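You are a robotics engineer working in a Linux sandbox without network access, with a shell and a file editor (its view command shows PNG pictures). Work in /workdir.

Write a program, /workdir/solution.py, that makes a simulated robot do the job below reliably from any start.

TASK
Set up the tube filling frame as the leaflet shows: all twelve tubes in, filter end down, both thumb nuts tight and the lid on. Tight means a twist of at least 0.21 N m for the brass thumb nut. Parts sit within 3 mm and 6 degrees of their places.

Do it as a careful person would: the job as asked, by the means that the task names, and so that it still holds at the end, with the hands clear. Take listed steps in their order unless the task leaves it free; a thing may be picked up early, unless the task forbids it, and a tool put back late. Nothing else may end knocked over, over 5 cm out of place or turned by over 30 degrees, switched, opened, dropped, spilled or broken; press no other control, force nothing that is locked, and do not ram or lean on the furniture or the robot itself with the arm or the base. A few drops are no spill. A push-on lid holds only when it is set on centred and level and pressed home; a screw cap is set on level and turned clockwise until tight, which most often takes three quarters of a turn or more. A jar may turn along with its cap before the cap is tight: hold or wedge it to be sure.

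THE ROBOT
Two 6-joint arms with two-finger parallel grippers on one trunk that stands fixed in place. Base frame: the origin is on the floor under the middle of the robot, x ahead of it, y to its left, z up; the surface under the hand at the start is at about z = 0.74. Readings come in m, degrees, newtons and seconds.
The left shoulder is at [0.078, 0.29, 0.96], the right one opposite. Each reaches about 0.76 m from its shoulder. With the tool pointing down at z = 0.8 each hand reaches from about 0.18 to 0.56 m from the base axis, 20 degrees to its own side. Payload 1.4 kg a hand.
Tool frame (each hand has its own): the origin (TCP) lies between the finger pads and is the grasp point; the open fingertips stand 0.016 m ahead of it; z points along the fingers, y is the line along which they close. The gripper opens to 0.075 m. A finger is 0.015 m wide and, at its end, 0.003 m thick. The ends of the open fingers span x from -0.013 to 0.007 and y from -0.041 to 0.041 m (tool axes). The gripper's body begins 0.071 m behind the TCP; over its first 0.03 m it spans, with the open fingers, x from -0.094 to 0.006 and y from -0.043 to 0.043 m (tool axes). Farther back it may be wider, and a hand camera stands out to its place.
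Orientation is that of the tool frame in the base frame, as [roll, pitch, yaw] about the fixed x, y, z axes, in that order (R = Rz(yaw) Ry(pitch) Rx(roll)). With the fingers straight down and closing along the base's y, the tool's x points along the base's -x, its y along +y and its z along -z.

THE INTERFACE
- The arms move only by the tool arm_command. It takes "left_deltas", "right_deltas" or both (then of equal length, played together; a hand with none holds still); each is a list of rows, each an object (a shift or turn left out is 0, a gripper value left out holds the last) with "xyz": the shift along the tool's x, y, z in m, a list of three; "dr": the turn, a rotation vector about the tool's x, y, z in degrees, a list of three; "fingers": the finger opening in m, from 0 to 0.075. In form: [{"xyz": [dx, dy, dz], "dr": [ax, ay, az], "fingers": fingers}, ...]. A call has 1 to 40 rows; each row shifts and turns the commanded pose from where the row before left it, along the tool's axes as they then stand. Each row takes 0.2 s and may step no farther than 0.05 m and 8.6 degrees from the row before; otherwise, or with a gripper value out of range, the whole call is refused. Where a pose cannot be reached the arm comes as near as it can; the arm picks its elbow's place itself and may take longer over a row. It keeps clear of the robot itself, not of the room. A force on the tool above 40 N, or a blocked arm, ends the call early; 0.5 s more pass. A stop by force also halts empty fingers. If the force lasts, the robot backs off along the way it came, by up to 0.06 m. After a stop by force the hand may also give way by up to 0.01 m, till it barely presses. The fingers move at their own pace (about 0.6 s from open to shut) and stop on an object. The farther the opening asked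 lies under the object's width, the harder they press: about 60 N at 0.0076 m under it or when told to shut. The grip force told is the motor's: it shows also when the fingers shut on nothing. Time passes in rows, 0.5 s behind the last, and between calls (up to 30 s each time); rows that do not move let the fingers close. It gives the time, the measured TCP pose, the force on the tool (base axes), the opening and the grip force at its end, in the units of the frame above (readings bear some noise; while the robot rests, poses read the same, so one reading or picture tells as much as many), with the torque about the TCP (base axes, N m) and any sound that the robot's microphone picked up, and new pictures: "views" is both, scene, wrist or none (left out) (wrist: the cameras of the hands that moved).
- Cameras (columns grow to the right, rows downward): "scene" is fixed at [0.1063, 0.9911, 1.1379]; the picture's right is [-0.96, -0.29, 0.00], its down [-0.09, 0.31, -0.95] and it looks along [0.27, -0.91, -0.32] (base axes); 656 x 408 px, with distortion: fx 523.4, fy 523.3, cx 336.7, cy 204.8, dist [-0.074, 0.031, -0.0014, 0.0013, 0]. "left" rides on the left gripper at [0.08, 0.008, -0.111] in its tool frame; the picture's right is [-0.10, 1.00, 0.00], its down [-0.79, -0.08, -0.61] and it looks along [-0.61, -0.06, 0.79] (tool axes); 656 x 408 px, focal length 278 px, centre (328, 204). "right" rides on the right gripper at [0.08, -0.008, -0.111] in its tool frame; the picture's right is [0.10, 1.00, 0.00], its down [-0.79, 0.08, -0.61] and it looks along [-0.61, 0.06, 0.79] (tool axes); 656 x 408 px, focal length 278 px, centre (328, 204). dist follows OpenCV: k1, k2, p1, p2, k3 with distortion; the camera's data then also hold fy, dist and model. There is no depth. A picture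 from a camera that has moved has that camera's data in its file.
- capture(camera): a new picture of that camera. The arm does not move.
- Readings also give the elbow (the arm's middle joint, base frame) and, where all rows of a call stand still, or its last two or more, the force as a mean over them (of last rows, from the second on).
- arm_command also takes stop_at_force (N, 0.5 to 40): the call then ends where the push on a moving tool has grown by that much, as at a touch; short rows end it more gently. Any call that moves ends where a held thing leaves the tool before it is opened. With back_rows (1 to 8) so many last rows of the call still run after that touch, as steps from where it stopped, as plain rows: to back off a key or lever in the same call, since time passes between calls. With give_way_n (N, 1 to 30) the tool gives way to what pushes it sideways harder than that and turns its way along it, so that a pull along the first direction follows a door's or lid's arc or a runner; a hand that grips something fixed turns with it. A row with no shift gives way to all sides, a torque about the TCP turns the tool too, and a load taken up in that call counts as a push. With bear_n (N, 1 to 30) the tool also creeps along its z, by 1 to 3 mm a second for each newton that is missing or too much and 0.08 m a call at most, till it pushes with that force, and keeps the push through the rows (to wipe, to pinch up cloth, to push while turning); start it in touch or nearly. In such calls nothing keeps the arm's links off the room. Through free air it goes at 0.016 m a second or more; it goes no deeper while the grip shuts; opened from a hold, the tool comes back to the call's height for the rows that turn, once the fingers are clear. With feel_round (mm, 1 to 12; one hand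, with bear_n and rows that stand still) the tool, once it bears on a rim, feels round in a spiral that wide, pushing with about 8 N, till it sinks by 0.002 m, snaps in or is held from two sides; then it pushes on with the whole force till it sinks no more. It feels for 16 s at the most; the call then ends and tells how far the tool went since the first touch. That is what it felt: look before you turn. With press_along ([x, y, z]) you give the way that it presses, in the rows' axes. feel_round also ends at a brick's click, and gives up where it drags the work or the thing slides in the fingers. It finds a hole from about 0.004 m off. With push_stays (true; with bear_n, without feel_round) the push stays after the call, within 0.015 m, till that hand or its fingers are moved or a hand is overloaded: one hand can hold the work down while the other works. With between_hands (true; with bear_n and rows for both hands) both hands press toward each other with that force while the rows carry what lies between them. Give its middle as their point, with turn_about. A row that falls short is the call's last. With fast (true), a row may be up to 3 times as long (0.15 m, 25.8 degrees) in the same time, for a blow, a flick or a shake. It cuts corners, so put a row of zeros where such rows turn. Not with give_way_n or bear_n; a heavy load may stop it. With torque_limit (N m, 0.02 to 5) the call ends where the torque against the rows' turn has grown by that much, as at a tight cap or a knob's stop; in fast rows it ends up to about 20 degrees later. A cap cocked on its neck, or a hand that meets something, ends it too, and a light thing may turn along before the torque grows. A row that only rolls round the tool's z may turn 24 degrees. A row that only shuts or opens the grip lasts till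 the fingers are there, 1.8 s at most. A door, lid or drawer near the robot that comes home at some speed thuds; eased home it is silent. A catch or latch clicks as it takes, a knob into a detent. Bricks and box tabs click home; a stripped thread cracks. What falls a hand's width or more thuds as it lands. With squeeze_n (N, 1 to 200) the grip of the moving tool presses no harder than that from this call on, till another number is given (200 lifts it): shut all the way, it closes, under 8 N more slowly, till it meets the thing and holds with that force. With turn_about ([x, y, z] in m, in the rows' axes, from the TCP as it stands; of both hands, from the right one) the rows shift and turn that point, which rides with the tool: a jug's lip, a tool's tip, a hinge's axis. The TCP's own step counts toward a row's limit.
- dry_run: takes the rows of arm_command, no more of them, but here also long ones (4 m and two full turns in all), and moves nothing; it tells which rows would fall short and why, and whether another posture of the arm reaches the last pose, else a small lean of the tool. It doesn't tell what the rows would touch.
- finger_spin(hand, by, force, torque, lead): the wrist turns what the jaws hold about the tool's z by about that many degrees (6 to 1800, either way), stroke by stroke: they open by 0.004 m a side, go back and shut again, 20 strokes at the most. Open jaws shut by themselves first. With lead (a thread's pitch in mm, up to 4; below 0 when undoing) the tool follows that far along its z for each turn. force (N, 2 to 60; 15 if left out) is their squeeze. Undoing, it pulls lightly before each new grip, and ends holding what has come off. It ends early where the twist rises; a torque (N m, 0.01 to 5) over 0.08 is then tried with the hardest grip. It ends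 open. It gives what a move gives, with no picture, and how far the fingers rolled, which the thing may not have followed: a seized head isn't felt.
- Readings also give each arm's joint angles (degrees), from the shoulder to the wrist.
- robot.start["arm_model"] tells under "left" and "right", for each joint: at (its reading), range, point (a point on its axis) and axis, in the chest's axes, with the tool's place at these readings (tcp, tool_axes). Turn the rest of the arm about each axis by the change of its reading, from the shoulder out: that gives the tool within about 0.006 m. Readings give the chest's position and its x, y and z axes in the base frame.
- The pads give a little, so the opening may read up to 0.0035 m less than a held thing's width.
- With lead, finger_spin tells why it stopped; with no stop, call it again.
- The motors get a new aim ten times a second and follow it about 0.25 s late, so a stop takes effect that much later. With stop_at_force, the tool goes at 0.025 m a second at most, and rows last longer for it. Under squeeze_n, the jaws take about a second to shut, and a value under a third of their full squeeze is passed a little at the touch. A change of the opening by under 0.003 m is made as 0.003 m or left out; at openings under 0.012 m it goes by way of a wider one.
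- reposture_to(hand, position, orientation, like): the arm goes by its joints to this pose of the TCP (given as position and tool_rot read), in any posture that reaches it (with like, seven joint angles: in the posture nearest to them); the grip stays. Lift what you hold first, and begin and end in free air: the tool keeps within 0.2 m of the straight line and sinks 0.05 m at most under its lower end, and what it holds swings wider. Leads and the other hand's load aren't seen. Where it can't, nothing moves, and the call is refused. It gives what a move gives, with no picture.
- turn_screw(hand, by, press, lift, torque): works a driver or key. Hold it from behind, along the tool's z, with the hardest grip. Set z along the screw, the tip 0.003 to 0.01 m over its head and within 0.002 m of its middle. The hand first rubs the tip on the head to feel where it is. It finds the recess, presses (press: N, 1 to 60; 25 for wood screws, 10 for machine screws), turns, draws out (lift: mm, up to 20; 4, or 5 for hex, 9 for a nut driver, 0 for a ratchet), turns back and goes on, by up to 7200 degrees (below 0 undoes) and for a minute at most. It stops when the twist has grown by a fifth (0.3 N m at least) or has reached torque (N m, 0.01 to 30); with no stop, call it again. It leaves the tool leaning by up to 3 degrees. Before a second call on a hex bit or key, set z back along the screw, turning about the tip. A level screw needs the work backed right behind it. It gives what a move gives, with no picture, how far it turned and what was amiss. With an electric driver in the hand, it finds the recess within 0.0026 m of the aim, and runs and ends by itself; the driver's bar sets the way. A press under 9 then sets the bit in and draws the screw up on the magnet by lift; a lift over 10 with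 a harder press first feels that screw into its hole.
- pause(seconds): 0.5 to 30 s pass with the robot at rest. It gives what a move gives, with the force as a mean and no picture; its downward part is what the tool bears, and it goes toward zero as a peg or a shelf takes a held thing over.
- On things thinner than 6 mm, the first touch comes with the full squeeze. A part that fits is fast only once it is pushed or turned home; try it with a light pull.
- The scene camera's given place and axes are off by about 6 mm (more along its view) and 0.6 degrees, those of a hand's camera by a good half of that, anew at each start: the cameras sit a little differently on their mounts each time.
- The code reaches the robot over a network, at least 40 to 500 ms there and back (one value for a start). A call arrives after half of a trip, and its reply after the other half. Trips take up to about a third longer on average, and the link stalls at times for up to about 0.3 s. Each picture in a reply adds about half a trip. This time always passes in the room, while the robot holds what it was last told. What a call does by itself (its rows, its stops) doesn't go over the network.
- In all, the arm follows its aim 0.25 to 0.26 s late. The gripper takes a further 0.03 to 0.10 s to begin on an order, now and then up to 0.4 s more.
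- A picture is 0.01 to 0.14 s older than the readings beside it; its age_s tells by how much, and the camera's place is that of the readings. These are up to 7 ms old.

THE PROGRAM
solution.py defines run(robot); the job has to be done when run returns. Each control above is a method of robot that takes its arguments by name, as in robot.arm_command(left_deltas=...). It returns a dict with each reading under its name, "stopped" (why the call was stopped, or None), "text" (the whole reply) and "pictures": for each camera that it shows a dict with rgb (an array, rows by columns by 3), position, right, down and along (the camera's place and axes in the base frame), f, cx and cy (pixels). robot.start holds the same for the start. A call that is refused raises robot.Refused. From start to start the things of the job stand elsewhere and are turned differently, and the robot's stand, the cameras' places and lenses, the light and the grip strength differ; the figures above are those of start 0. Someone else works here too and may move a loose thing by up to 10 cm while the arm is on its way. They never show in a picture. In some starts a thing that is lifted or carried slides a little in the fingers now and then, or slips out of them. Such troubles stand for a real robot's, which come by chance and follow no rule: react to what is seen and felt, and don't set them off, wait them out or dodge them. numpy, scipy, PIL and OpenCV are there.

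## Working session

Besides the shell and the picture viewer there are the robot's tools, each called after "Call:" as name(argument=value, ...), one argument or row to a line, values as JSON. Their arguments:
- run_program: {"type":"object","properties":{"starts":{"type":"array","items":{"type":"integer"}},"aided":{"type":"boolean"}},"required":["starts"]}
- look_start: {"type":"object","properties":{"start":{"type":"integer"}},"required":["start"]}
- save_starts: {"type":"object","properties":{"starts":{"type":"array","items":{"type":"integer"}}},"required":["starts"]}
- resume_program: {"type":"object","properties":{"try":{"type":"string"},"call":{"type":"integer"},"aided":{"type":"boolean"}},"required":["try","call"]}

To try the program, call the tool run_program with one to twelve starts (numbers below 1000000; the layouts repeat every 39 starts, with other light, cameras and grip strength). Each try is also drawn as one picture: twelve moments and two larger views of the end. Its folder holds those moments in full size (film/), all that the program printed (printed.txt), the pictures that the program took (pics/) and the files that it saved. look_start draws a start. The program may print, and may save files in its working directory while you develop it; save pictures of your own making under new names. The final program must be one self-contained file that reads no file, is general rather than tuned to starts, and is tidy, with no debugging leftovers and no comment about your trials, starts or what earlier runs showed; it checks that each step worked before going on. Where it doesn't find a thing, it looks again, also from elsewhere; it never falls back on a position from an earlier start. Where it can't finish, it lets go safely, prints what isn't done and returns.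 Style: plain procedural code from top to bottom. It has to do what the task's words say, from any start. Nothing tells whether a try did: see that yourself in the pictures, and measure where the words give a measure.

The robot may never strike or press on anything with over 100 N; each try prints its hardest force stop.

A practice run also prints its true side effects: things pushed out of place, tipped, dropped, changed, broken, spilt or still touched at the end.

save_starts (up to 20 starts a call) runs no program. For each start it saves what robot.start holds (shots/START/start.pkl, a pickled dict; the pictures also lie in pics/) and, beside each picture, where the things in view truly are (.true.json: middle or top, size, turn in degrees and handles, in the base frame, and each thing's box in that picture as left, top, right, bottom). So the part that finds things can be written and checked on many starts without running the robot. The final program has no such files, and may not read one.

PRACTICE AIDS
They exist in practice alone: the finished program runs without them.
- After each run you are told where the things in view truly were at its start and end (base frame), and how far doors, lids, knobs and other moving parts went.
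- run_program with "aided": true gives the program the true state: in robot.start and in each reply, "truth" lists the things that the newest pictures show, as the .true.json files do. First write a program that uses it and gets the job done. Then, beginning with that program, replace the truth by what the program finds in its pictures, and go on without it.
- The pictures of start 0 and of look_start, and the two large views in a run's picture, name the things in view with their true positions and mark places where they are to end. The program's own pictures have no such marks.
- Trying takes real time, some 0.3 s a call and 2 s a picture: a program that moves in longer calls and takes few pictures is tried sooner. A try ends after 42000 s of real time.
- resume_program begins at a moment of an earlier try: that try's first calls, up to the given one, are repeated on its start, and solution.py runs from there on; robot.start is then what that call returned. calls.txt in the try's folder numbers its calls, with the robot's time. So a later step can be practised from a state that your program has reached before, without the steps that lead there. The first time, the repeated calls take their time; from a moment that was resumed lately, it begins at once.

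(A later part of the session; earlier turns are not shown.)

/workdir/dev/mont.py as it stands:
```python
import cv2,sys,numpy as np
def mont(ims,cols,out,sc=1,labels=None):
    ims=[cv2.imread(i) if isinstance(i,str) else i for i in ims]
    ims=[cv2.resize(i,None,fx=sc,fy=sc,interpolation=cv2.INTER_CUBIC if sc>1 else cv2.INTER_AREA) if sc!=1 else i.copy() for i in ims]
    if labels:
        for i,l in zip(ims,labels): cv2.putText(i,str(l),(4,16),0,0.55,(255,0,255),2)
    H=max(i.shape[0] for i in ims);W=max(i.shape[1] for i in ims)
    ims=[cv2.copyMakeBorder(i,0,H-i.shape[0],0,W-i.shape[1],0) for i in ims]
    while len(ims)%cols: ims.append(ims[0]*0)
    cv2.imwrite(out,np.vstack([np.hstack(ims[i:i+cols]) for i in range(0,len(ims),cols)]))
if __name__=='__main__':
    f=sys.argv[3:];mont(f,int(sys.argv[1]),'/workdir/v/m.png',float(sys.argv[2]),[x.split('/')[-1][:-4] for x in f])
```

```bash
cd /workdir; ls; ls dev | head -150
```

```text
chk.py
dev
pics
runs
shots
solution.py
src
start0
tab.py
truth.py
v
__pycache__
ba.py
ba0.pkl
ba1.pkl
ba2.pkl
build.py
cal0.pkl
cal0.py
calls.py
dbg.py
e1.py
e2.py
e3.py
e4.py
ed.py
ends.py
exp0.py
final_046.py
fing.pkl
harness.py
kin.py
layouts.pkl
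main.py
mock.py
mont.py
msgs.py
pool
pool.pkl
remap.py
rob.py
rp.py
sheet.py
sim.py
sim2.py
sim2_a.txt
sm.py
st_a.txt
st_b.txt
st_c.txt
stress.py
sv.py
t1.py
t10.py
t100.py
t101.py
t102.py
t103.py
t104.py
t105.py
t11.py
t12.py
t13.py
t14.py
t15.py
t16.py
t17.py
t18.py
t19.py
t2.py
t20.py
t21.py
t22.py
t23.py
t24.py
t25.py
t26.py
t27.py
t28.py
t29.py
t3.py
t30.py
t31.py
t32.py
t33.py
t34.py
t35.py
t36.py
t37.py
t38.py
t39.py
t4.py
t40.py
t41.py
t42.py
t43.py
t44.py
t45.py
t46.py
t47.py
t48.py
t49.py
t5.py
t50.py
t51.py
t52.py
t53.py
t54.py
t55.py
t56.py
t6.py
t60.py
t61.py
t62.py
t63.py
t64.py
t65.py
t66.py
t67.py
t68.py
t69.py
t7.py
t70.py
t71.py
t72.py
t73.py
t74.py
t75.py
t76.py
t77.py
t78.py
t79.py
t8.py
t80.py
t81.py
t82.py
t83.py
t84.py
t85.py
t86.py
t87.py
t88.py
t89.py
t9.py
t90.py
t91.py
t92.py
t93.py
t94.py
t95.py
t96.py
t97.py
t98.py
t99.py
wrapper.py
x_lie.py
x_nut.py
x_pinch.py
```

```bash
cd /workdir/dev; export PYTHONPATH=.:$PYTHONPATH; cat t87.py; cat ends.py; cat t95.py; cat wrapper.py
```

```text
"""per run: for each tube the best edge share in pictures after the sleeves; nut torques; the end heights"""
import sys,glob,os
from dbg import *
for d in sorted(glob.glob(f'/workdir/runs/{sys.argv[1]}*')):
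    run=os.path.basename(d);L=open(d+'/trace.txt').read().split('\n')
    try: a=int([l for l in L if 'persist advance sleeve 2' in l][0].split()[1][1:])
    except IndexError: print(run,'unfinished');continue
    c=max(int(l.split()[1][1:]) for l in L if ' see ' in l);best={t:0 for t in m.TUBES}
    for n in range(a,c+1):
        v=snap(run,n);m.fit_all(v,['base']+m.TUBES)
        for t in m.TUBES: best[t]=max(best[t],v['shares'][t] or 0)
        if min(best.values())>.8: break
    firm=[' '.join(L[i+2].split("'")[1].split()[-3:]) for i,l in enumerate(L) if 'grip' in l and 'nut' in l and l.endswith('True') and "'" in L[i+2]]
    loadstate(run);print(run,f'least tube share {min(best.values()):.2f}',firm,[round(m.nut_gap(n),1) for n in m.NUTS],'lid',m.S['pose']['lid'][:3,3],flush=True)
"""ends.py PREFIX: the end of each try, enlarged about the frame"""
import sys,glob,cv2,numpy as np,os
from mont import mont
ims=[]
for d in sorted(glob.glob(f'/workdir/runs/{sys.argv[1]}*')):
    im=cv2.imread(sorted(glob.glob(d+'/film/*.png'))[-1]);h=cv2.cvtColor(im,cv2.COLOR_BGR2HSV).astype(int)
    blue=(abs(h[...,0]-112)<10)&(h[...,1]>90)&(h[...,2]>40);yel=(abs(h[...,0]-24)<6)&(h[...,1]>170)&(h[...,2]>130)
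    red=((h[...,0]<6)|(h[...,0]>172))&(h[...,1]>130)
    k=lambda a,w,hh:cv2.blur(a.astype(np.float32),(w,hh))
    s=np.sqrt(k(blue,30,14)*k(red,30,14))*(np.roll(k(yel,80,40),50,0)+.002);y,x=np.unravel_index(s.argmax(),s.shape)
    x=np.clip(x,110,im.shape[1]-110);y=np.clip(y,105,im.shape[0]-35)
    c=cv2.resize(im[y-105:y+35,x-110:x+110],None,fx=1.7,fy=1.7,interpolation=cv2.INTER_CUBIC);cv2.putText(c,d.split('start')[-1],(3,16),0,.6,(0,0,255),2);ims.append(c)
mont(ims,4,'/workdir/v/m.png');print(im.shape)
from dbg import *
import glob,os,sys
R=[]
for f in sorted(glob.glob('../runs/04[5-9]_*/ck')+glob.glob('../runs/050_*/ck')+glob.glob('../runs/05[5-9]_*/ck')+glob.glob('../runs/06*_*/ck')):
    run=f.split('/')[2];c=sorted(int(os.path.basename(x)[:-4]) for x in glob.glob(f+'/*.pkl'))
    P=[]
    for k in [f'ck/{x}.pkl' for x in c]+['end.pkl']:
        try: d=pickle.load(open(f'../runs/{run}/{k}','rb'))
        except Exception: continue
        S=d.get('S',d)
        if 'rack' in S['pose']: P.append((k,S['pose']['rack']))
    if len(P)<2: continue
    E=np.array([(-100,0,0),(100,0,0.)]);st=[(np.linalg.norm(m.apply(b,E)-m.apply(a,E),axis=1).max(),ka) for (ka,a),(kb,b) in zip(P,P[1:])]
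    R.append((round(max(st)[0],1),max(st)[1],run))
R.sort(reverse=True);print(len(R));print(*R[:14],sep='\n')
import sys;sys.path.insert(0,'/workdir/dev')
import harness
def run(robot): harness.job(robot)
```

```bash
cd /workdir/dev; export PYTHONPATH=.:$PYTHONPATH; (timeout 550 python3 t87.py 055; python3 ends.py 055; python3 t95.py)
```

```text
055_start1055 least tube share 0.84 ['0.41 0.39 0.49', '0.33 0.43 0.52'] [np.float64(-0.1), np.float64(-0.2)] lid [ 0.19  0.35 15.76]
055_start1057 least tube share 0.83 ['0.30 0.44 0.50', '0.32 0.49 0.61'] [np.float64(-0.0), np.float64(0.2)] lid [ 0.36 -0.44 16.36]
055_start1060 least tube share 0.87 ['0.30 0.42 0.48', '0.32 0.46 0.54'] [np.float64(0.2), np.float64(0.1)] lid [-0.21 -0.53 16.08]
055_start1065 least tube share 0.85 ['0.40 0.38 0.52', '0.44 0.35 0.43'] [np.float64(-0.3), np.float64(0.2)] lid [-0.06 -0.07 16.  ]
055_start1073 least tube share 0.82 ['0.34 0.47 0.48', '0.38 0.46 0.49'] [np.float64(0.0), np.float64(0.0)] lid [ 0.41  0.16 16.17]
055_start1075 least tube share 0.86 ['0.32 0.48 0.49', '0.36 0.43 0.54'] [np.float64(-0.1), np.float64(0.0)] lid [-0.53 -0.27 16.04]
055_start1078 least tube share 0.87 ['0.30 0.41 0.50', '0.27 0.43 0.48'] [np.float64(-0.0), np.float64(0.2)] lid [-0.34 -0.69 16.37]
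055_start1083 least tube share 0.84 ['0.40 0.50 0.54', '0.34 0.44 0.48'] [np.float64(0.3), np.float64(-0.5)] lid [-0.86  0.25 16.53]
055_start1084 least tube share 0.87 ['0.39 0.42 0.48', '0.37 0.48 0.46'] [np.float64(-0.0), np.float64(0.1)] lid [ 0.16  0.28 15.93]
055_start1086 least tube share 0.85 ['0.34 0.44 0.51', '0.34 0.51 0.54'] [np.float64(0.2), np.float64(0.0)] lid [ 0.05 -0.5  16.99]
055_start1090 least tube share 0.84 ['0.34 0.44 0.45', '0.35 0.48 0.49'] [np.float64(-0.1), np.float64(0.2)] lid [ 0.37  0.02 15.77]
055_start1091 least tube share 0.86 ['0.36 0.41 0.39', '0.44 0.36 0.48'] [np.float64(-0.2), np.float64(-0.0)] lid [ 0.37  0.17 15.91]
(400, 640, 3)
71
(np.float64(33.5), 'ck/191.pkl', '047_start318')
(np.float64(32.2), 'ck/244.pkl', '045_start256')
(np.float64(23.4), 'ck/17.pkl', '050_start1052')
(np.float64(19.6), 'ck/90.pkl', '049_start350')
(np.float64(17.5), 'ck/551.pkl', '047_start317')
(np.float64(15.8), 'ck/106.pkl', '055_start1091')
(np.float64(9.2), 'ck/65.pkl', '049_start344')
(np.float64(8.4), 'ck/336.pkl', '048_start329')
(np.float64(6.7), 'ck/17.pkl', '047_start322')
(np.float64(6.6), 'ck/272.pkl', '050_start1016')
(np.float64(5.6), 'ck/258.pkl', '048_start353')
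(np.float64(5.5), 'ck/178.pkl', '055_start1060')
(np.float64(5.3), 'ck/359.pkl', '050_start1049')
(np.float64(5.2), 'ck/396.pkl', '055_start1090')
```

```bash
cd /workdir/runs; for d in 055*; do echo "== $d"; grep -n RAISE $d/trace.txt | cut -c1-220 | head -12; done
```

```text
== 055_start1055
== 055_start1057
74:c163 p38 t383    RAISE stopped in row 9 (left hand): the held thing left the tool; the comman
90:c174 p42 t409    RAISE stopped in row 4 (left hand): the held thing left the tool; the comman
== 055_start1060
== 055_start1065
== 055_start1073
== 055_start1075
37:c71 p27 t215      RAISE stopped in row 3 (left hand): the force on the tool passed its limit a
== 055_start1078
== 055_start1083
668:c778 p275 t1751     RAISE the fingers met 0 mm instead of the lid
681:c789 p278 t1777    RAISE stopped in row 4 (right hand): the held thing left the tool; the comma
== 055_start1084
6:c22 p17 t96      RAISE the fingers met 0 mm instead of the lid
== 055_start1086
== 055_start1090
94:c163 p47 t432    RAISE stopped in row 5 (left hand): the held thing left the tool; the comman
== 055_start1091
438:c566 p203 t1489    RAISE out of reach
443:c570 p203 t1495    RAISE out of reach
451:c576 p205 t1509    RAISE out of reach
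```

View /workdir/v/m.png

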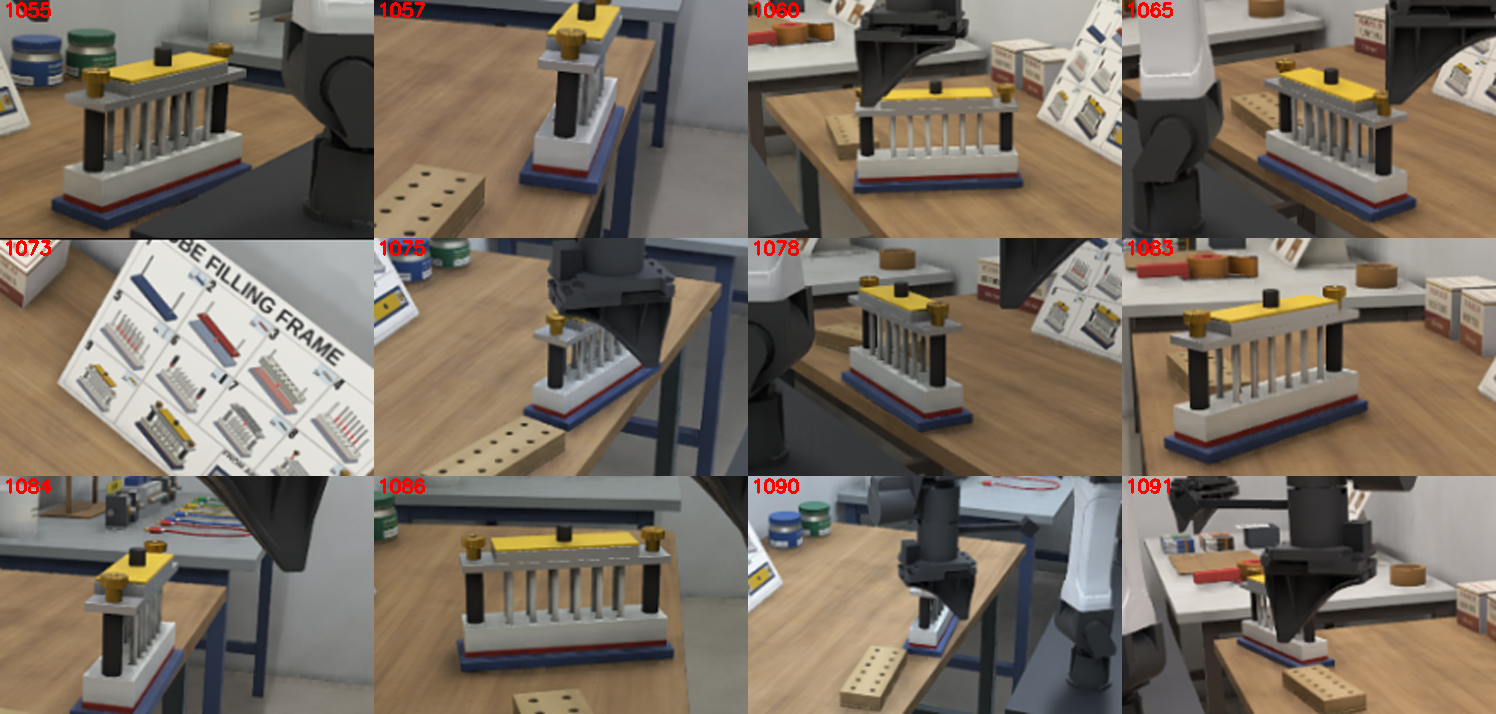

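```bash
cd /workdir/runs; sed -n 425,470p 055_start1091/trace.txt | cut -c1-200; echo; sed -n 1,60p 055_start1091/trace.txt | cut -c1-200
```

```text
c532 p199 t1401   tow_or_clear tray ((112,[-0.7  0.7],#21),(112,[-0.9  0.5],#17)) ()
c532 p199 t1401    tow tray 112 [-0.7  0.7] #21
c533 p200 t1410      see r 1 bad:  
c538 p200 t1419     haul right [-171.8  171.8] False
c551 p200 t1447      = None open 0.0 G 22.8 F [2.4, 0.8, 2.4] T [-0.05, -0.01, 0.0]
c553 p201 t1452      see r 3 bad:  
c553 p201 t1452   pick left tray (<39,-0,19>,<39,-0,19>)
c555 p202 t1462     see l 3 bad:  
c561 p202 t1473    grip left tray
c562 p202 t1476     = None open 55.8 grip 53.9 F [-4.2, 3.9, 3.8] T [-0.08, 0.13, -0.08]
c564 p203 t1480     see l 2 bad:   held tray ok [ 542.7 -197.5  106.2]
c564 p203 t1480   put_in_frame left tray
c565 p203 t1488      ! left hand out of reach, approached as far as the arm can: row 31 (row 31: joint 4 at its end (1 is at the shoulder); short by 0.008 m and 2.0 degrees)
c566 p203 t1489    RAISE out of reach
c566 p203 t1489   PRINT Trying again: out of reach
c566 p203 t1489   recover
c568 p203 t1492   put_in_frame left tray
c569 p203 t1494      ! left hand out of reach, approached as far as the arm can: row 1 (row 1: joint 4 at its end (1 is at the shoulder); short by 0.006 m and 3.0 degrees)
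c570 p203 t1495    RAISE out of reach
c570 p203 t1495   PRINT Trying again: out of reach
c570 p203 t1495   recover
c572 p203 t1498   put_in_frame left tray
c573 p204 t1501     see l 1 bad:   held tray ok [395.3 411.5 171.6]
c573 p204 t1501    watch_over left tray <0,0,125>
c574 p205 t1506      see r 16 bad: rack s2 t4  held tray ok [397.1 413.1 174. ]
c575 p205 t1508      ! left hand out of reach, approached as far as the arm can: row 2 (row 2: joint 4 at its end (1 is at the shoulder); short by 0.006 m and 0.0 degrees)
c576 p205 t1509    RAISE out of reach
c576 p205 t1509   PRINT Trying again: out of reach
c576 p205 t1509   recover
c578 p205 t1513   put_in_frame left tray
c579 p206 t1514     see l 1 bad:   held tray ok [384.8 409.2 176.9]
c579 p206 t1514    watch_over left tray <0,0,125>
c580 p207 t1517      see r 16 bad: s2 t1  held tray ok [385.3 409.6 177.9]
c581 p207 t1520    thread left tray <0,0,125>
c584 p208 t1523      see l 1 bad:   held tray ok [393.9 412.8 154.9]
c584 p208 t1523     watch_over left tray <0,0,125>
c585 p209 t1527       see r 12 bad: s2 t1 t10 t2 t5  held tray ok [394.6 412.4 154.8]
c585 p209 t1527      err tray [ 0.3 -0.4  3.6] side 0.5 top 3.8 F [ 4.1 -1.7 -3.7]
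c586 p210 t1530      see l 1 bad: base  held tray ok [393.2 413.8 142.2]
c586 p210 t1530     watch_over left tray <0,0,125>
c587 p211 t1533       see r 12 bad: rack s2 t2 t4 t7  held tray ok [393.3 413.2 141.5]
c587 p211 t1533      err tray [-0.6  0.8 -9.7] side 1.7 top -6.1 F [ 0.1 -2.9 -1. ]
c592 p212 t1541      see l 1 bad:   held tray ok [395.5 411.7 155.3]
c592 p212 t1541     watch_over left tray <0,0,125>
c593 p213 t1541       see r 13 bad: rack s2 t10 t2 t5 t7  held tray ok [394.9 411.9 155.1]
c593 p213 t1541      err tray [ 0.5 -0.9  3.9] side 1.1 top 4.1 F [ 3.6 -0.2 -2.1]

c17 p16 t70  persist station_base
c17 p16 t70   tow_or_clear base ((-112,[-0.5  0.9],#15),(-112,[0. 1.],#21),(-112,[-0.9  0.5],#19)) (block,nut 1)
c17 p16 t70    pick left block (<2,0,22>,<2,0,22>)
c18 p17 t90      see l 2 bad:  
c22 p17 t98     grip left block
c23 p17 t100      = None open 55.8 grip 53.9 F [-1.1, -0.5, 0.7] T [0.15, -0.1, 0.11]
c25 p18 t105      see l 2 bad:   held block ok [545.4 349.   96.7]
c25 p18 t105    put_on_table left block {} #550
c27 p19 t116      see l 15 bad:   held block ok [309.2 143.5  88.5]
c30 p19 t123     let_go left block None <307,145,0> #6
c32 p20 t127       see l 15 bad:  
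c32 p20 t127   tow_or_clear base ((-112,[-0.5  0.9],#17),(-112,[0. 1.],#21),(-112,[-0.9  0.5],#17)) (nut 1)
c32 p20 t127    pick right nut 1 (<3,2,32>,<3,2,32>)
c33 p21 t134      see r 19 bad:  
c35 p21 t139     grip right nut 1
c36 p21 t143      = None open 27.3 grip 17.0 F [0.4, 0.9, 1.9] T [0.01, 0.04, -0.05]
c38 p22 t147      see r 19 bad:   held nut 1 ok [450.3 -73.5  85.7]
c38 p22 t147    put_on_table right nut 1 {} #550
c39 p23 t152      see r 17 bad:   held nut 1 ok [ 327.3 -147.3   88. ]
c42 p23 t159     let_go right nut 1 None <325,-144,0> #6
c44 p24 t164       see r 14 bad:  
c44 p24 t164   tow_or_clear base ((-112,[-0.5  0.9],#15),(-112,[0. 1.],#19),(-112,[-0.7  0.7],#19)) ()
c44 p24 t164    tow base -112 [-0.5  0.9] #15
c46 p25 t172      see l 3 bad:  
c48 p25 t178     grip left base
c49 p25 t180      = None open 7.8 grip 53.9 F [-8.2, 3.8, 1.9] T [-0.05, -0.18, -0.04]
c49 p25 t180     haul left [-84.  145.5] True
c60 p25 t203      = None open 7.8 G 54.3 F [-9.4, -1.2, 2.3] T [0.25, -0.51, 0.01]
c62 p26 t209      see l 7 bad:  
c62 p26 t209   tow_or_clear base ((-112,[0. 1.],#19),(-112,[-0.5  0.9],#17)) ()
c62 p26 t209    tow base -112 [0. 1.] #19
c63 p27 t213      see l 19 bad:  
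c67 p27 t221     grip left base
c68 p27 t224      = None open 7.8 grip 54.3 F [-9.5, 1.5, 0.6] T [-0.12, -0.64, -0.06]
c68 p27 t224     haul left [  0. 216.] True
c82 p27 t253      = None open 8.2 G 53.8 F [-9.5, -6.3, 0.3] T [0.38, -0.75, 0.14]
c84 p28 t258      see l 6 bad: nut1 rack t1 t11 t2 t4 t5 t6 t7 t8 t9 
c84 p28 t258   tow_or_clear base ((-112,[-0.7  0.7],#21)) ()
c84 p28 t258    tow base -112 [-0.7  0.7] #21
c85 p29 t263      see l 10 bad: t10 
c88 p29 t271     grip left base
c89 p29 t273      = None open 7.8 grip 53.7 F [0.2, -1.1, 3.6] T [-0.02, 0.17, 0.03]
c89 p29 t273     haul left [-169.7  169.7] True
c104 p29 t305      = None open 7.8 G 54.7 F [-3.1, -8.7, 1.3] T [0.71, -0.25, 0.1]
c106 p30 t309      see l 11 bad: rack t1 t10 t11 t2 t3 t4 t5 t6 t7 
c106 p30 t309  persist advance pad
c106 p30 t309   tow_or_clear pad ((-112,[-1.  0.],#15)) ()
c106 p30 t309    tow pad -112 [-1.  0.] #15
c108 p31 t318      see l 2 bad:  
c113 p31 t328     haul left [-171.    0.] False
c123 p31 t349      = None open 0.0 G 41.7 F [-0.3, 0.3, -1.0] T [-0.01, -0.05, -0.01]
c125 p32 t353      see l 8 bad:  
c125 p32 t353   pick left pad (<-59,0,18>,<-59,0,18>)
c127 p33 t360     see l 2 bad:  
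c129 p33 t365    grip left pad
c130 p33 t368     = None open 52.6 grip 53.6 F [3.4, -0.2, 3.5] T [-0.03, -0.06, 0.07]
c132 p34 t372     see l 2 bad:   held pad ok [599.6 253.7  89. ]
c132 p34 t372   put_in_frame left pad
c133 p35 t379     see l 1 bad: pad  held pad BAD [394.3 413.5 177.2]
c134 p36 t383     see r 6 bad:   held pad ok [393.4 413.8 175.6]
```

```bash
cd /workdir; ls runs/055_start1073/film | tail -3; ls runs/055_start1073; grep -n "^def " src/*.py | awk -F'def ' '{print $1 $2}' | cut -d'(' -f1 | sed 's/src\///' | tr '\n' ' ' | fold -w 200; cat dev/t104.py
```

```text
09_1379s.png
10_1703s.png
11_2098s.png
__pycache__
calls.txt
ck
end.pkl
film
film.png
log.pkl
main_used.py
pics
printed.txt
snap
solution.py
table.npz
trace.txt
a_core.py:21:shift a_core.py:28:turn a_core.py:36:flat a_core.py:40:inverse a_core.py:47:apply a_core.py:54:to_pose a_core.py:60:to_step a_core.py:64:adjoint a_core.py:71:length a_core.py:75:unit a_co
re.py:79:heading a_core.py:83:spread a_core.py:108:azimuth a_core.py:112:link_frames a_core.py:120:ideal_joints a_core.py:136:gravity_torques a_core.py:145:loads a_core.py:149:weight_torques a_core.py
:153:stand_error a_core.py:157:true_tool a_core.py:168:true_camera a_core.py:176:tool a_core.py:180:true_joints a_core.py:184:joint_room a_core.py:191:readings_at a_core.py:235:kind a_core.py:239:chil
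dren a_core.py:243:family a_core.py:247:where a_core.py:256:upright a_core.py:261:where_with_jacobian a_core.py:272:loosen a_core.py:281:set_pose a_core.py:287:on_table a_core.py:291:correct a_core.py
:297:age_filter a_core.py:309:note_readings a_core.py:321:begin b_see.py:14:corners b_see.py:18:hand_pieces b_see.py:27:arm_balls b_see.py:35:ramp b_see.py:39:wood_tone b_see.py:53:colour_maps b_see.p
y:69:project b_see.py:74:robot_mask b_see.py:92:make_view b_see.py:101:note_camera b_see.py:105:pixel_index b_see.py:110:edge_table b_see.py:144:face_table b_see.py:159:occluders b_see.py:171:hidden b
_see.py:180:edge_rows b_see.py:211:outline b_see.py:230:sample b_see.py:235:find_edges b_see.py:256:relative b_see.py:263:coarse_step b_see.py:288:match b_see.py:310:fitting_share b_see.py:318:fit b_s
ee.py:348:shrink b_see.py:353:revisit b_see.py:359:solve_afresh b_see.py:384:remember b_see.py:388:probes b_see.py:400:tube_probes b_see.py:405:known_pixels b_see.py:420:colour_score b_see.py:436:cand
idates b_see.py:479:trial_poses b_see.py:497:trial_share b_see.py:509:detect c_space.py:12:cells c_space.py:17:distance_from c_space.py:21:lattice c_space.py:28:solid_points c_space.py:43:hand_points 
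c_space.py:48:part_points c_space.py:54:carrier c_space.py:59:part_heights c_space.py:68:standing c_space.py:72:with_robot c_space.py:77:map_table c_space.py:99:obstacles c_space.py:109:balls c_space.
py:114:tool_poses c_space.py:118:angles_now c_space.py:122:crowding c_space.py:137:arm_gap c_space.py:146:line c_space.py:150:straight c_space.py:157:way_out c_space.py:176:connect c_space.py:208:load
_points c_space.py:214:escape c_space.py:229:ways c_space.py:238:above c_space.py:245:route d_move.py:8:pointing d_move.py:13:control d_move.py:21:command d_move.py:43:picture d_move.py:49:set_fingers
 d_move.py:53:timed d_move.py:67:drive d_move.py:81:droop d_move.py:86:learn_bias d_move.py:92:follow d_move.py:101:slide d_move.py:106:travel d_move.py:120:rise d_move.py:127:levers d_move.py:134:bea
r d_move.py:141:touches d_move.py:145:creep d_move.py:156:settle d_move.py:173:park d_move.py:186:fit_all d_move.py:190:missing d_move.py:194:pin_room d_move.py:201:survey e_plan.py:20:gripping e_plan
.py:27:grasp_table e_plan.py:50:symmetries e_plan.py:54:spun e_plan.py:59:pose_costs e_plan.py:74:table_costs e_plan.py:81:seat_costs e_plan.py:91:free_seats e_plan.py:102:seat_poses e_plan.py:110:sea
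ted e_plan.py:114:nearer_hand e_plan.py:118:in_batches e_plan.py:123:best e_plan.py:127:pick_costs e_plan.py:132:grasp_poses e_plan.py:137:holds_on e_plan.py:143:direct_plan e_plan.py:152:grasp_costs 
e_plan.py:156:onward_costs e_plan.py:163:outline_points e_plan.py:168:stage_plan e_plan.py:206:relay_plan e_plan.py:219:pinch_plan e_plan.py:239:station_costs e_plan.py:263:tow_poses e_plan.py:274:tow
_hold e_plan.py:289:tow_step e_plan.py:302:tow_plan e_plan.py:353:tow_ends e_plan.py:357:tow_cost e_plan.py:366:first_sound_plan e_plan.py:387:fetch_plan e_plan.py:404:swept e_plan.py:412:reach_to e_p
lan.py:416:lane_to f_watch.py:7:bulk f_watch.py:17:agreement f_watch.py:23:off_centre f_watch.py:28:refit f_watch.py:45:refit_held f_watch.py:56:observe f_watch.py:83:viewpoint f_watch.py:119:look_at 
f_watch.py:128:look_at_part f_watch.py:132:forget f_watch.py:139:confirm f_watch.py:148:search f_watch.py:167:locate f_watch.py:173:clear_doubts g_job.py:7:make_room g_job.py:15:approach g_job.py:28:c
ome_down g_job.py:40:grip g_job.py:50:pick g_job.py:71:check_hold g_job.py:81:let_go g_job.py:89:put_on_table g_job.py:107:hole_points g_job.py:112:seat_errors g_job.py:118:line_up g_job.py:130:watch_
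over g_job.py:143:thread g_job.py:167:put_in_frame g_job.py:193:tow g_job.py:226:haul g_job.py:242:draw_in g_job.py:275:set_aside g_job.py:283:tow_or_clear g_job.py:292:bring_in g_job.py:308:station_b
ase g_job.py:316:advance g_job.py:335:free_hand g_job.py:345:recover g_job.py:350:set_down_strays g_job.py:358:persist g_job.py:378:next_tube h_end.py:12:stroke_plan h_end.py:29:nut_gap h_end.py:33:sw
ing h_end.py:41:stroke h_end.py:69:run_down h_end.py:78:tighten h_end.py:102:assemble h_end.py:117:withdraw h_end.py:127:run import pickle,numpy as np
from scipy.optimize import least_squares
R=pickle.load(open('/tmp/tows.pkl','rb'))
def model(p,ln,off):
    th=np.zeros(len(ln))
    for k in range(40):
        s=np.sin(np.radians(off)-th);th+=np.sign(s)*np.maximum(abs(s)-p[1],0)*ln/40/p[0]
    return np.degrees(th)
for name in('base','pad','block','tray'):
    B=[r for r in R if r[0]==name]
    if len(B)<4: continue
    ln,off,pred,got=np.array([r[4:] for r in B]).T
    f=least_squares(lambda p:model(p,ln,off)-got,[200,.1],loss='soft_l1',f_scale=2,x_scale=[100,.1]);e=model(f.x,ln,off)-got
    print(name,len(B),f.x,'old rms %.1f max %.1f new rms %.1f max %.1f'%(np.std(pred-got),abs(pred-got).max(),np.std(e),abs(e).max()))
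    for i in np.argsort(-abs(e))[:8]: print('   ',B[i][1],B[i][2],'len %.0f off %.0f pred %.0f got %.0f'%B[i][4:],'new %.0f'%(got[i]+e[i]))
    if name=='base':
        for i in np.argsort(abs(off))[:25]: print('  s ',B[i][1],B[i][2],'len %.0f off %.0f pred %.0f got %.1f'%B[i][4:],'new %.1f'%(got[i]+e[i]))
```

```bash
cd /workdir; sed -n 236,366p src/e_plan.py; sed -n 190,315p src/g_job.py
```

```text
TOW_STEP = 12


def station_costs(poses):
    """How well the frame could be put together with the base at these poses."""
    def least(hand, x, z, tools, costs):
        return (pose_costs(hand, (poses @ shift(x, 0, z))[:, None] @ np.array(tools)) + costs).min(1)

    def either(name, *arguments):
        return np.min([least(hand, *arguments) + 3 * (hand != nearer_hand(name)) for hand in SIDE], 0)

    tilts, height = np.repeat([0, 10, 20, 27], 2), POST_TOP + 32
    along = [pointing(0, 0, 0, yaw, tilt) for yaw, tilt in zip([0, 180] * 4, tilts)]
    slants = np.repeat([8, 24, 42], 12)
    round_about = [pointing(0, 0, 0, yaw, tilt) for yaw, tilt in zip(np.tile(YAWS[::2], 3), slants)]
    costs = 2 * either("pad", 0, height, along, np.minimum(tilts, 8) / 8 + tilts / 40)
    costs += either("tray", 0, height, along, tilts / 40)
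    for x in POSTS:
        costs += np.min([least(hand, x, height + 10, round_about, (slants / 30) ** 2) for hand in SIDE], 0)
        reach = np.min([length((poses @ shift(x) - SHOULDER[hand])[:, :2, 3]) for hand in SIDE], 0)
        costs += (np.maximum(reach - 490, 0) / 45) ** 2
        costs += least(nearer_hand("rack"), 0.7 * x, 160, round_about, abs(slants - 26) / 15)
    inland = S["inland"][cells(apply(poses, outline_points("base")))].min(1)
    gaps = distance_from(part_heights(["rack"]) > 0)[cells(apply(poses, outline_points("base")))].min(1)
    return costs + 3 * ramp(inland, 20, -25) ** 2 + 4 * ramp(gaps, 70, 10) ** 2


def tow_poses(name):
    """Tool poses for towing, about the point towed, and their costs."""
    if name == "base":
        rows = [(-54 / np.cos(tilt * DEG), yaw, tilt) for yaw in YAWS for tilt in (12, 24, 35, 45, 55)]
        return np.array([pointing(0, 0, *row) for row in rows]), abs(np.array(rows)[:, 2] - 30) / 30
    slants = list(itertools.product((24, 34, 45), (0, 25, 45))) + [(34, 53), (24, 59)]
    rows = [(yaw, tilt, lean) for yaw in YAWS for tilt, size in slants for lean in {size, -size}]
    costs = abs(np.array(rows)[:, 1] - 36) / 30 + abs(np.array(rows)[:, 2]) / 20
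    return np.array([pointing(0, 0, 0, *row) for row in rows]) @ shift(-7, 0, -16), costs


def tow_hold(name, start, end, maps):
    """The best way to hold a part while a point of it is towed: cost, hand, and the tool's pose at the start."""
    poses, costs = tow_poses(name)
    points = np.linspace(start, end, 2 + int(length(end - start) / 45))
    costs = costs + 1.2 * (1 + poses[:, :2, 2] @ unit(end - start) / length(poses[:, :2, 2]))
    tools, plans = shift(*points.T, TOW_HEIGHT[name])[:, None] @ poses, [(np.inf, None, None)]
    for hand in SIDE:
        rough = costs + pose_costs(hand, tools).max(0)
        chosen = np.argsort(rough)[:min(40, (rough < IMPOSSIBLE).sum())]
        if len(chosen):
            fine = costs[chosen] + pose_costs(hand, tools[:, chosen], OPENING["base"] * (name == "base"), maps).max(0)
            plans.append((fine.min(), hand, tools[0, chosen[fine.argmin()]]))
    return min(plans, key=lambda plan: plan[0])


def tow_step(name, states, posts, ways):
    """Where parts (x, y, yaw) get to as the point at a post is towed a step.

    They swing in behind that point. The grip on its post keeps the base from coming quite into line.
    """
    axes = np.c_[np.cos(states[:, 2]), np.sin(states[:, 2])]
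    trail, stuck = (172, 0.25) if name == "base" else (155, 0)
    across = np.sign(posts) * (axes[:, 0] * ways[:, 1] - axes[:, 1] * ways[:, 0])
    yaws = states[:, 2] + (across - across.clip(-stuck, stuck)) * TOW_STEP / trail
    points = states[:, :2] + posts[:, None] * axes + TOW_STEP * ways
    return np.c_[points - posts[:, None] * np.c_[np.cos(yaws), np.sin(yaws)], yaws]


def tow_plan(name, goal_costs, proven):
    """Up to four tows that bring a part to a good pose, and the loose parts that are in their way.

    A tow is its post, its way, and the part's states along it. A plan counts once its last pose is proven.
    """
    maps = obstacles()
    loose = [other for other in children(None) if other not in (name, "rack", "base")
             and min(costs.min() for costs in pick_costs(other, maps).values()) < IMPOSSIBLE]
    room = distance_from((part_heights(standing(loose + family(name))) > 0) | (S["ground"] > 0))
    owners = sum((distance_from(part_heights([other]) > 0) < (38 if name == "base" else 20)) << i
                 for i, other in enumerate(loose)) + np.zeros(GRID_SHAPE, int)
    tolls = np.array([sum(1.5 + (other in LONG_PARTS) for i, other in enumerate(loose) if hit >> i & 1)
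                      for hit in range(1 << len(loose))])
    outline, pose, reach = outline_points(name), where(name), 715 if name == "base" else 750
    needed = min(18, room[cells(apply(pose, outline))].min() - 1)
    beam = [(0.0, np.r_[pose[:2, 3], heading(pose)], 0, [])]
    plans = [(goal_costs(pose[None])[0], 0, [])]
    for _ in range(4):
        origins, posts, angles = (each.ravel() for each in np.meshgrid(range(len(beam)), POSTS, YAWS * DEG))
        ways, hits = np.c_[np.cos(angles), np.sin(angles)], np.array([each[2] for each in beam])[origins]
        paths, alive, ends = [np.array([each[1] for each in beam])[origins]], np.ones(len(origins), bool), []
        reached, least_inland = np.ones((2, len(origins)), bool), -np.inf
        for step in range(22):
            poses = flat(*paths[-1].T)
            points, index = (poses @ shift(posts))[:, :2, 3], cells(apply(poses, outline))
            for i, hand in enumerate(SIDE):
                away = points - SHOULDER[hand][:2, 3]
                reached[i] &= (length(away) < reach) & (length(away) > 240) & ((unit(away) * ways).sum(1) < 0.4)
            pulled = ((points - poses[:, :2, 3]) * ways).sum(1) > -45
            inland = S["inland"][index].min(1)
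            alive &= reached.any(0) & pulled & (room[index].min(1) > needed) & (inland > least_inland)
            least_inland = np.maximum(least_inland, np.minimum(-12, inland - 3))
            hits = hits | np.bitwise_or.reduce(owners[index], 1) * (step > 1)
            ends += [(i, step, hits[i]) for i in np.flatnonzero(alive) if step > 1 and step % 2 == 0]
            paths.append(tow_step(name, paths[-1], posts, ways))
        if not ends:
            break
        paths, (tows, steps, hits) = np.array(paths), np.array(ends).T
        states = paths[steps, tows]
        spent = np.array([each[0] for each in beam])[origins[tows]] + 1 + steps * TOW_STEP / 300
        order = np.argsort(spent + tolls[hits])
        order = order[np.unique((states[order] / (14, 14, 0.13)).round(), axis=0, return_index=True)[1]]
        totals = spent[order] + tolls[hits[order]] + in_batches(goal_costs, flat(*states[order].T))
        ranked = [(total, i, beam[origins[k]][3] + [(posts[k], ways[k], paths[:steps[i] + 1, k])])
                  for total, i, k in sorted(zip(totals, order, tows[order]))]
        plans += [(total, hits[i], moves) for total, i, moves in ranked[:300]]
        varied = np.unique([(states[i] / (45, 45, 0.35)).round() for _, i, _ in ranked], axis=0, return_index=True)[1]
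        beam = [(spent[i], states[i], hits[i], moves) for _, i, moves in (ranked[k] for k in sorted(varied)[:45])]
    return first_sound_plan(name, sorted(plans, key=lambda plan: plan[0]), loose, proven)


def tow_ends(post, path):
    return (flat(*path[[0, -1]].T) @ shift(post))[:, :2, 3]


def tow_cost(name, post, path, maps):
    """The cost of a tow, made in halves where no hold serves for all of it, and the states of its first stretch."""
    cost, half = tow_hold(name, *tow_ends(post, path), maps)[0], len(path) // 2
    if cost < IMPOSSIBLE or half < 3:
        return cost / 2 if cost < IMPOSSIBLE else np.inf, path
    cost, stretch = tow_cost(name, post, path[:half + 1], maps)
    return cost if cost == np.inf else cost + 2 + tow_cost(name, post, path[half:], maps)[0], stretch


def first_sound_plan(name, plans, loose, proven):
    return True


def tow(name, post, way, path):
    """Tow a flat part by a fingertip in its post hole, or the base by its post."""
    maps = obstacles(family(name))
    path = tow_cost(name, post, path, maps)[1]
    start, end = tow_ends(post, path)
    _, hand, hold = tow_hold(name, start, end, maps)
    if hand is None:
        raise RuntimeError(f"no hand can tow the {kind(name)}")
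    hold = inverse(where(name)) @ hold
    make_room(hand, [shift(*(end - start)) @ where(name) @ hold])
    if not approach(hand, name, shift(0, 0, 6) @ hold, OPENING["base"] * (name == "base")):
        return
    begin_at = where(name) @ hold
    if name == "base":
        come_down(hand, begin_at)
        grip(hand, name)
    else:
        come_down(hand, shift(*-way, 2) @ begin_at, 0.8, (5,))
        slide(hand, shift(*begin_at[:2, 3] - way - tool(hand)[:2, 3], -9) @ tool(hand), 3)
    try:
        haul(hand, end - start + 3 * way * (name != "base"), name == "base")
    finally:
        gone = (tool(hand) - begin_at)[:2, 3]
        pose = flat(*path[int(np.clip(gone @ way / TOW_STEP + 0.5, 0, len(path) - 1))])
        set_pose(name, None, shift(*start + gone - apply(pose, (post, 0, 0))[:2]) @ pose, on_table(8, 14))
        if name == "base":
            set_fingers(hand, OPENING["base"], 4)
    if name != "base":
        slide(hand, shift(0, 0, 22) @ tool(hand), 6, afresh=True)
    if name not in observe(rise(hand, look=True))["shown"]:
        locate(name)


def haul(hand, stretch, lifting):
    """Walk the hand over a level stretch, lifting the end of what it grips or else pressing its fingertip in."""
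    start, distance, way = tool(hand), length(stretch), unit(stretch)
    bear(hand, np.array((0, 0, 6) if lifting else (*3 * way, -3)))
    if lifting and (tool(hand) - start)[2, 3] < 7:
        bear(hand, np.array((0, 0, 8.5)))
    marks = [-np.inf] * 3 + [0]
    while marks[-1] < distance - 5 and marks[-1] > marks[-4] + 8:
        goal = shift(*min(distance, marks[-1] + 25) * way, 3 if lifting else (tool(hand) - start)[2, 3]) @ start
        slide(hand, goal, 8, rest=0)
        marks.append((tool(hand) - start)[:2, 3] @ way)
    if lifting:
        slide(hand, shift(0, 0, (start - tool(hand))[2, 3]) @ tool(hand), 8, rest=0)
    bear(hand, np.zeros(3))


def draw_in(name):
    """Bring a nut in from beyond the usual grasps. The hand lies on its side and pinches the rim of the head.

    The nut hangs askew in this pinch, so the fingers open by stages. They leave it with the head midway between them.
    """
    _, hand, hold, stretch = pinch_plan(name)
    if hand is None:
        raise RuntimeError("the nut is out of reach")
    back = shift(*25 * unit(stretch))
    if not approach(hand, name, inverse(where(name)) @ back @ upright(name) @ hold, PINCH_OPENING):
        return
    come_down(hand, back @ upright(name) @ hold)
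    observe(picture(hand))
    start = upright(name) @ hold
    slide(hand, start, 3, rest=2)
    settle(hand, start, (1, 0, 16), 1.2)
    try:
        set_fingers(hand, 0, 6, squeeze_n=SQUEEZE["nut"])
        if not 9 < S["opening"][hand] < 16:
            raise RuntimeError("the fingers have missed the nut's rim")
        for step in ((0, 0, 5), (*stretch, 5), (*stretch, 1)):
            slide(hand, shift(*step) @ start, 4, rest=2)
    finally:
        for opening in (16, PINCH_OPENING):
            set_fingers(hand, opening, 4)
        gone = (tool(hand) - start)[:2, 3]
        set_pose(name, None, shift(*gone) @ where(name), on_table(2, 6))
        settle(hand, shift(*gone + 3 * unit(stretch), 1) @ start, (1, 0, 16), 1.2)
        slide(hand, back @ shift(*gone, 2) @ start, 5)
    if name not in observe(rise(hand, look=True))["shown"]:
        locate(name)


def set_aside(name, onward, keep_clear):
    """Move a part out of an area. Gives whether a hand can do that."""
    _, hand, grasp = relay_plan(name, onward, keep_clear)
    if hand and pick(hand, name, grasp):
        put_on_table(hand, name, onward, keep_clear)
    return hand is not None


def tow_or_clear(name, moves, blockers):
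    """Take the first step of a plan of tows: set aside what is in its way, else tow."""
    onward, margin = (grasp_costs, 60) if name == "base" else (onward_costs, 25)
    if not blockers:
        tow(name, *moves[0])
    elif not any(set_aside(other, onward(other), swept(name, moves, margin)) for other in blockers):
        raise RuntimeError(f"the way of the {name} can't be cleared")


def bring_in(name):
    """One step toward having a part in reach that no hand can take where it is."""
    moves, blockers = fetch_plan(name) if name in LONG_PARTS else ([], [])
    if moves:
        return tow_or_clear(name, moves, blockers)
    lane, neighbours = lane_to(name)
    if any(set_aside(other, onward_costs(other), lane) for other in neighbours):
        return
    if neighbours and reach_to(neighbours[0]) < reach_to(name) - 30:
        bring_in(neighbours[0])
    elif name in NUTS and where(name)[2, 2] > 0.9:
        draw_in(name)
    else:
        raise RuntimeError(f"the {kind(name)} is out of reach")


def station_base():
    """One step toward having the base where the hands can work on it. Gives whether it is there."""
    moves, blockers = tow_plan("base", station_costs, lambda pose, maps: 0)
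    if moves:
        tow_or_clear("base", moves, blockers)
    return not moves
```

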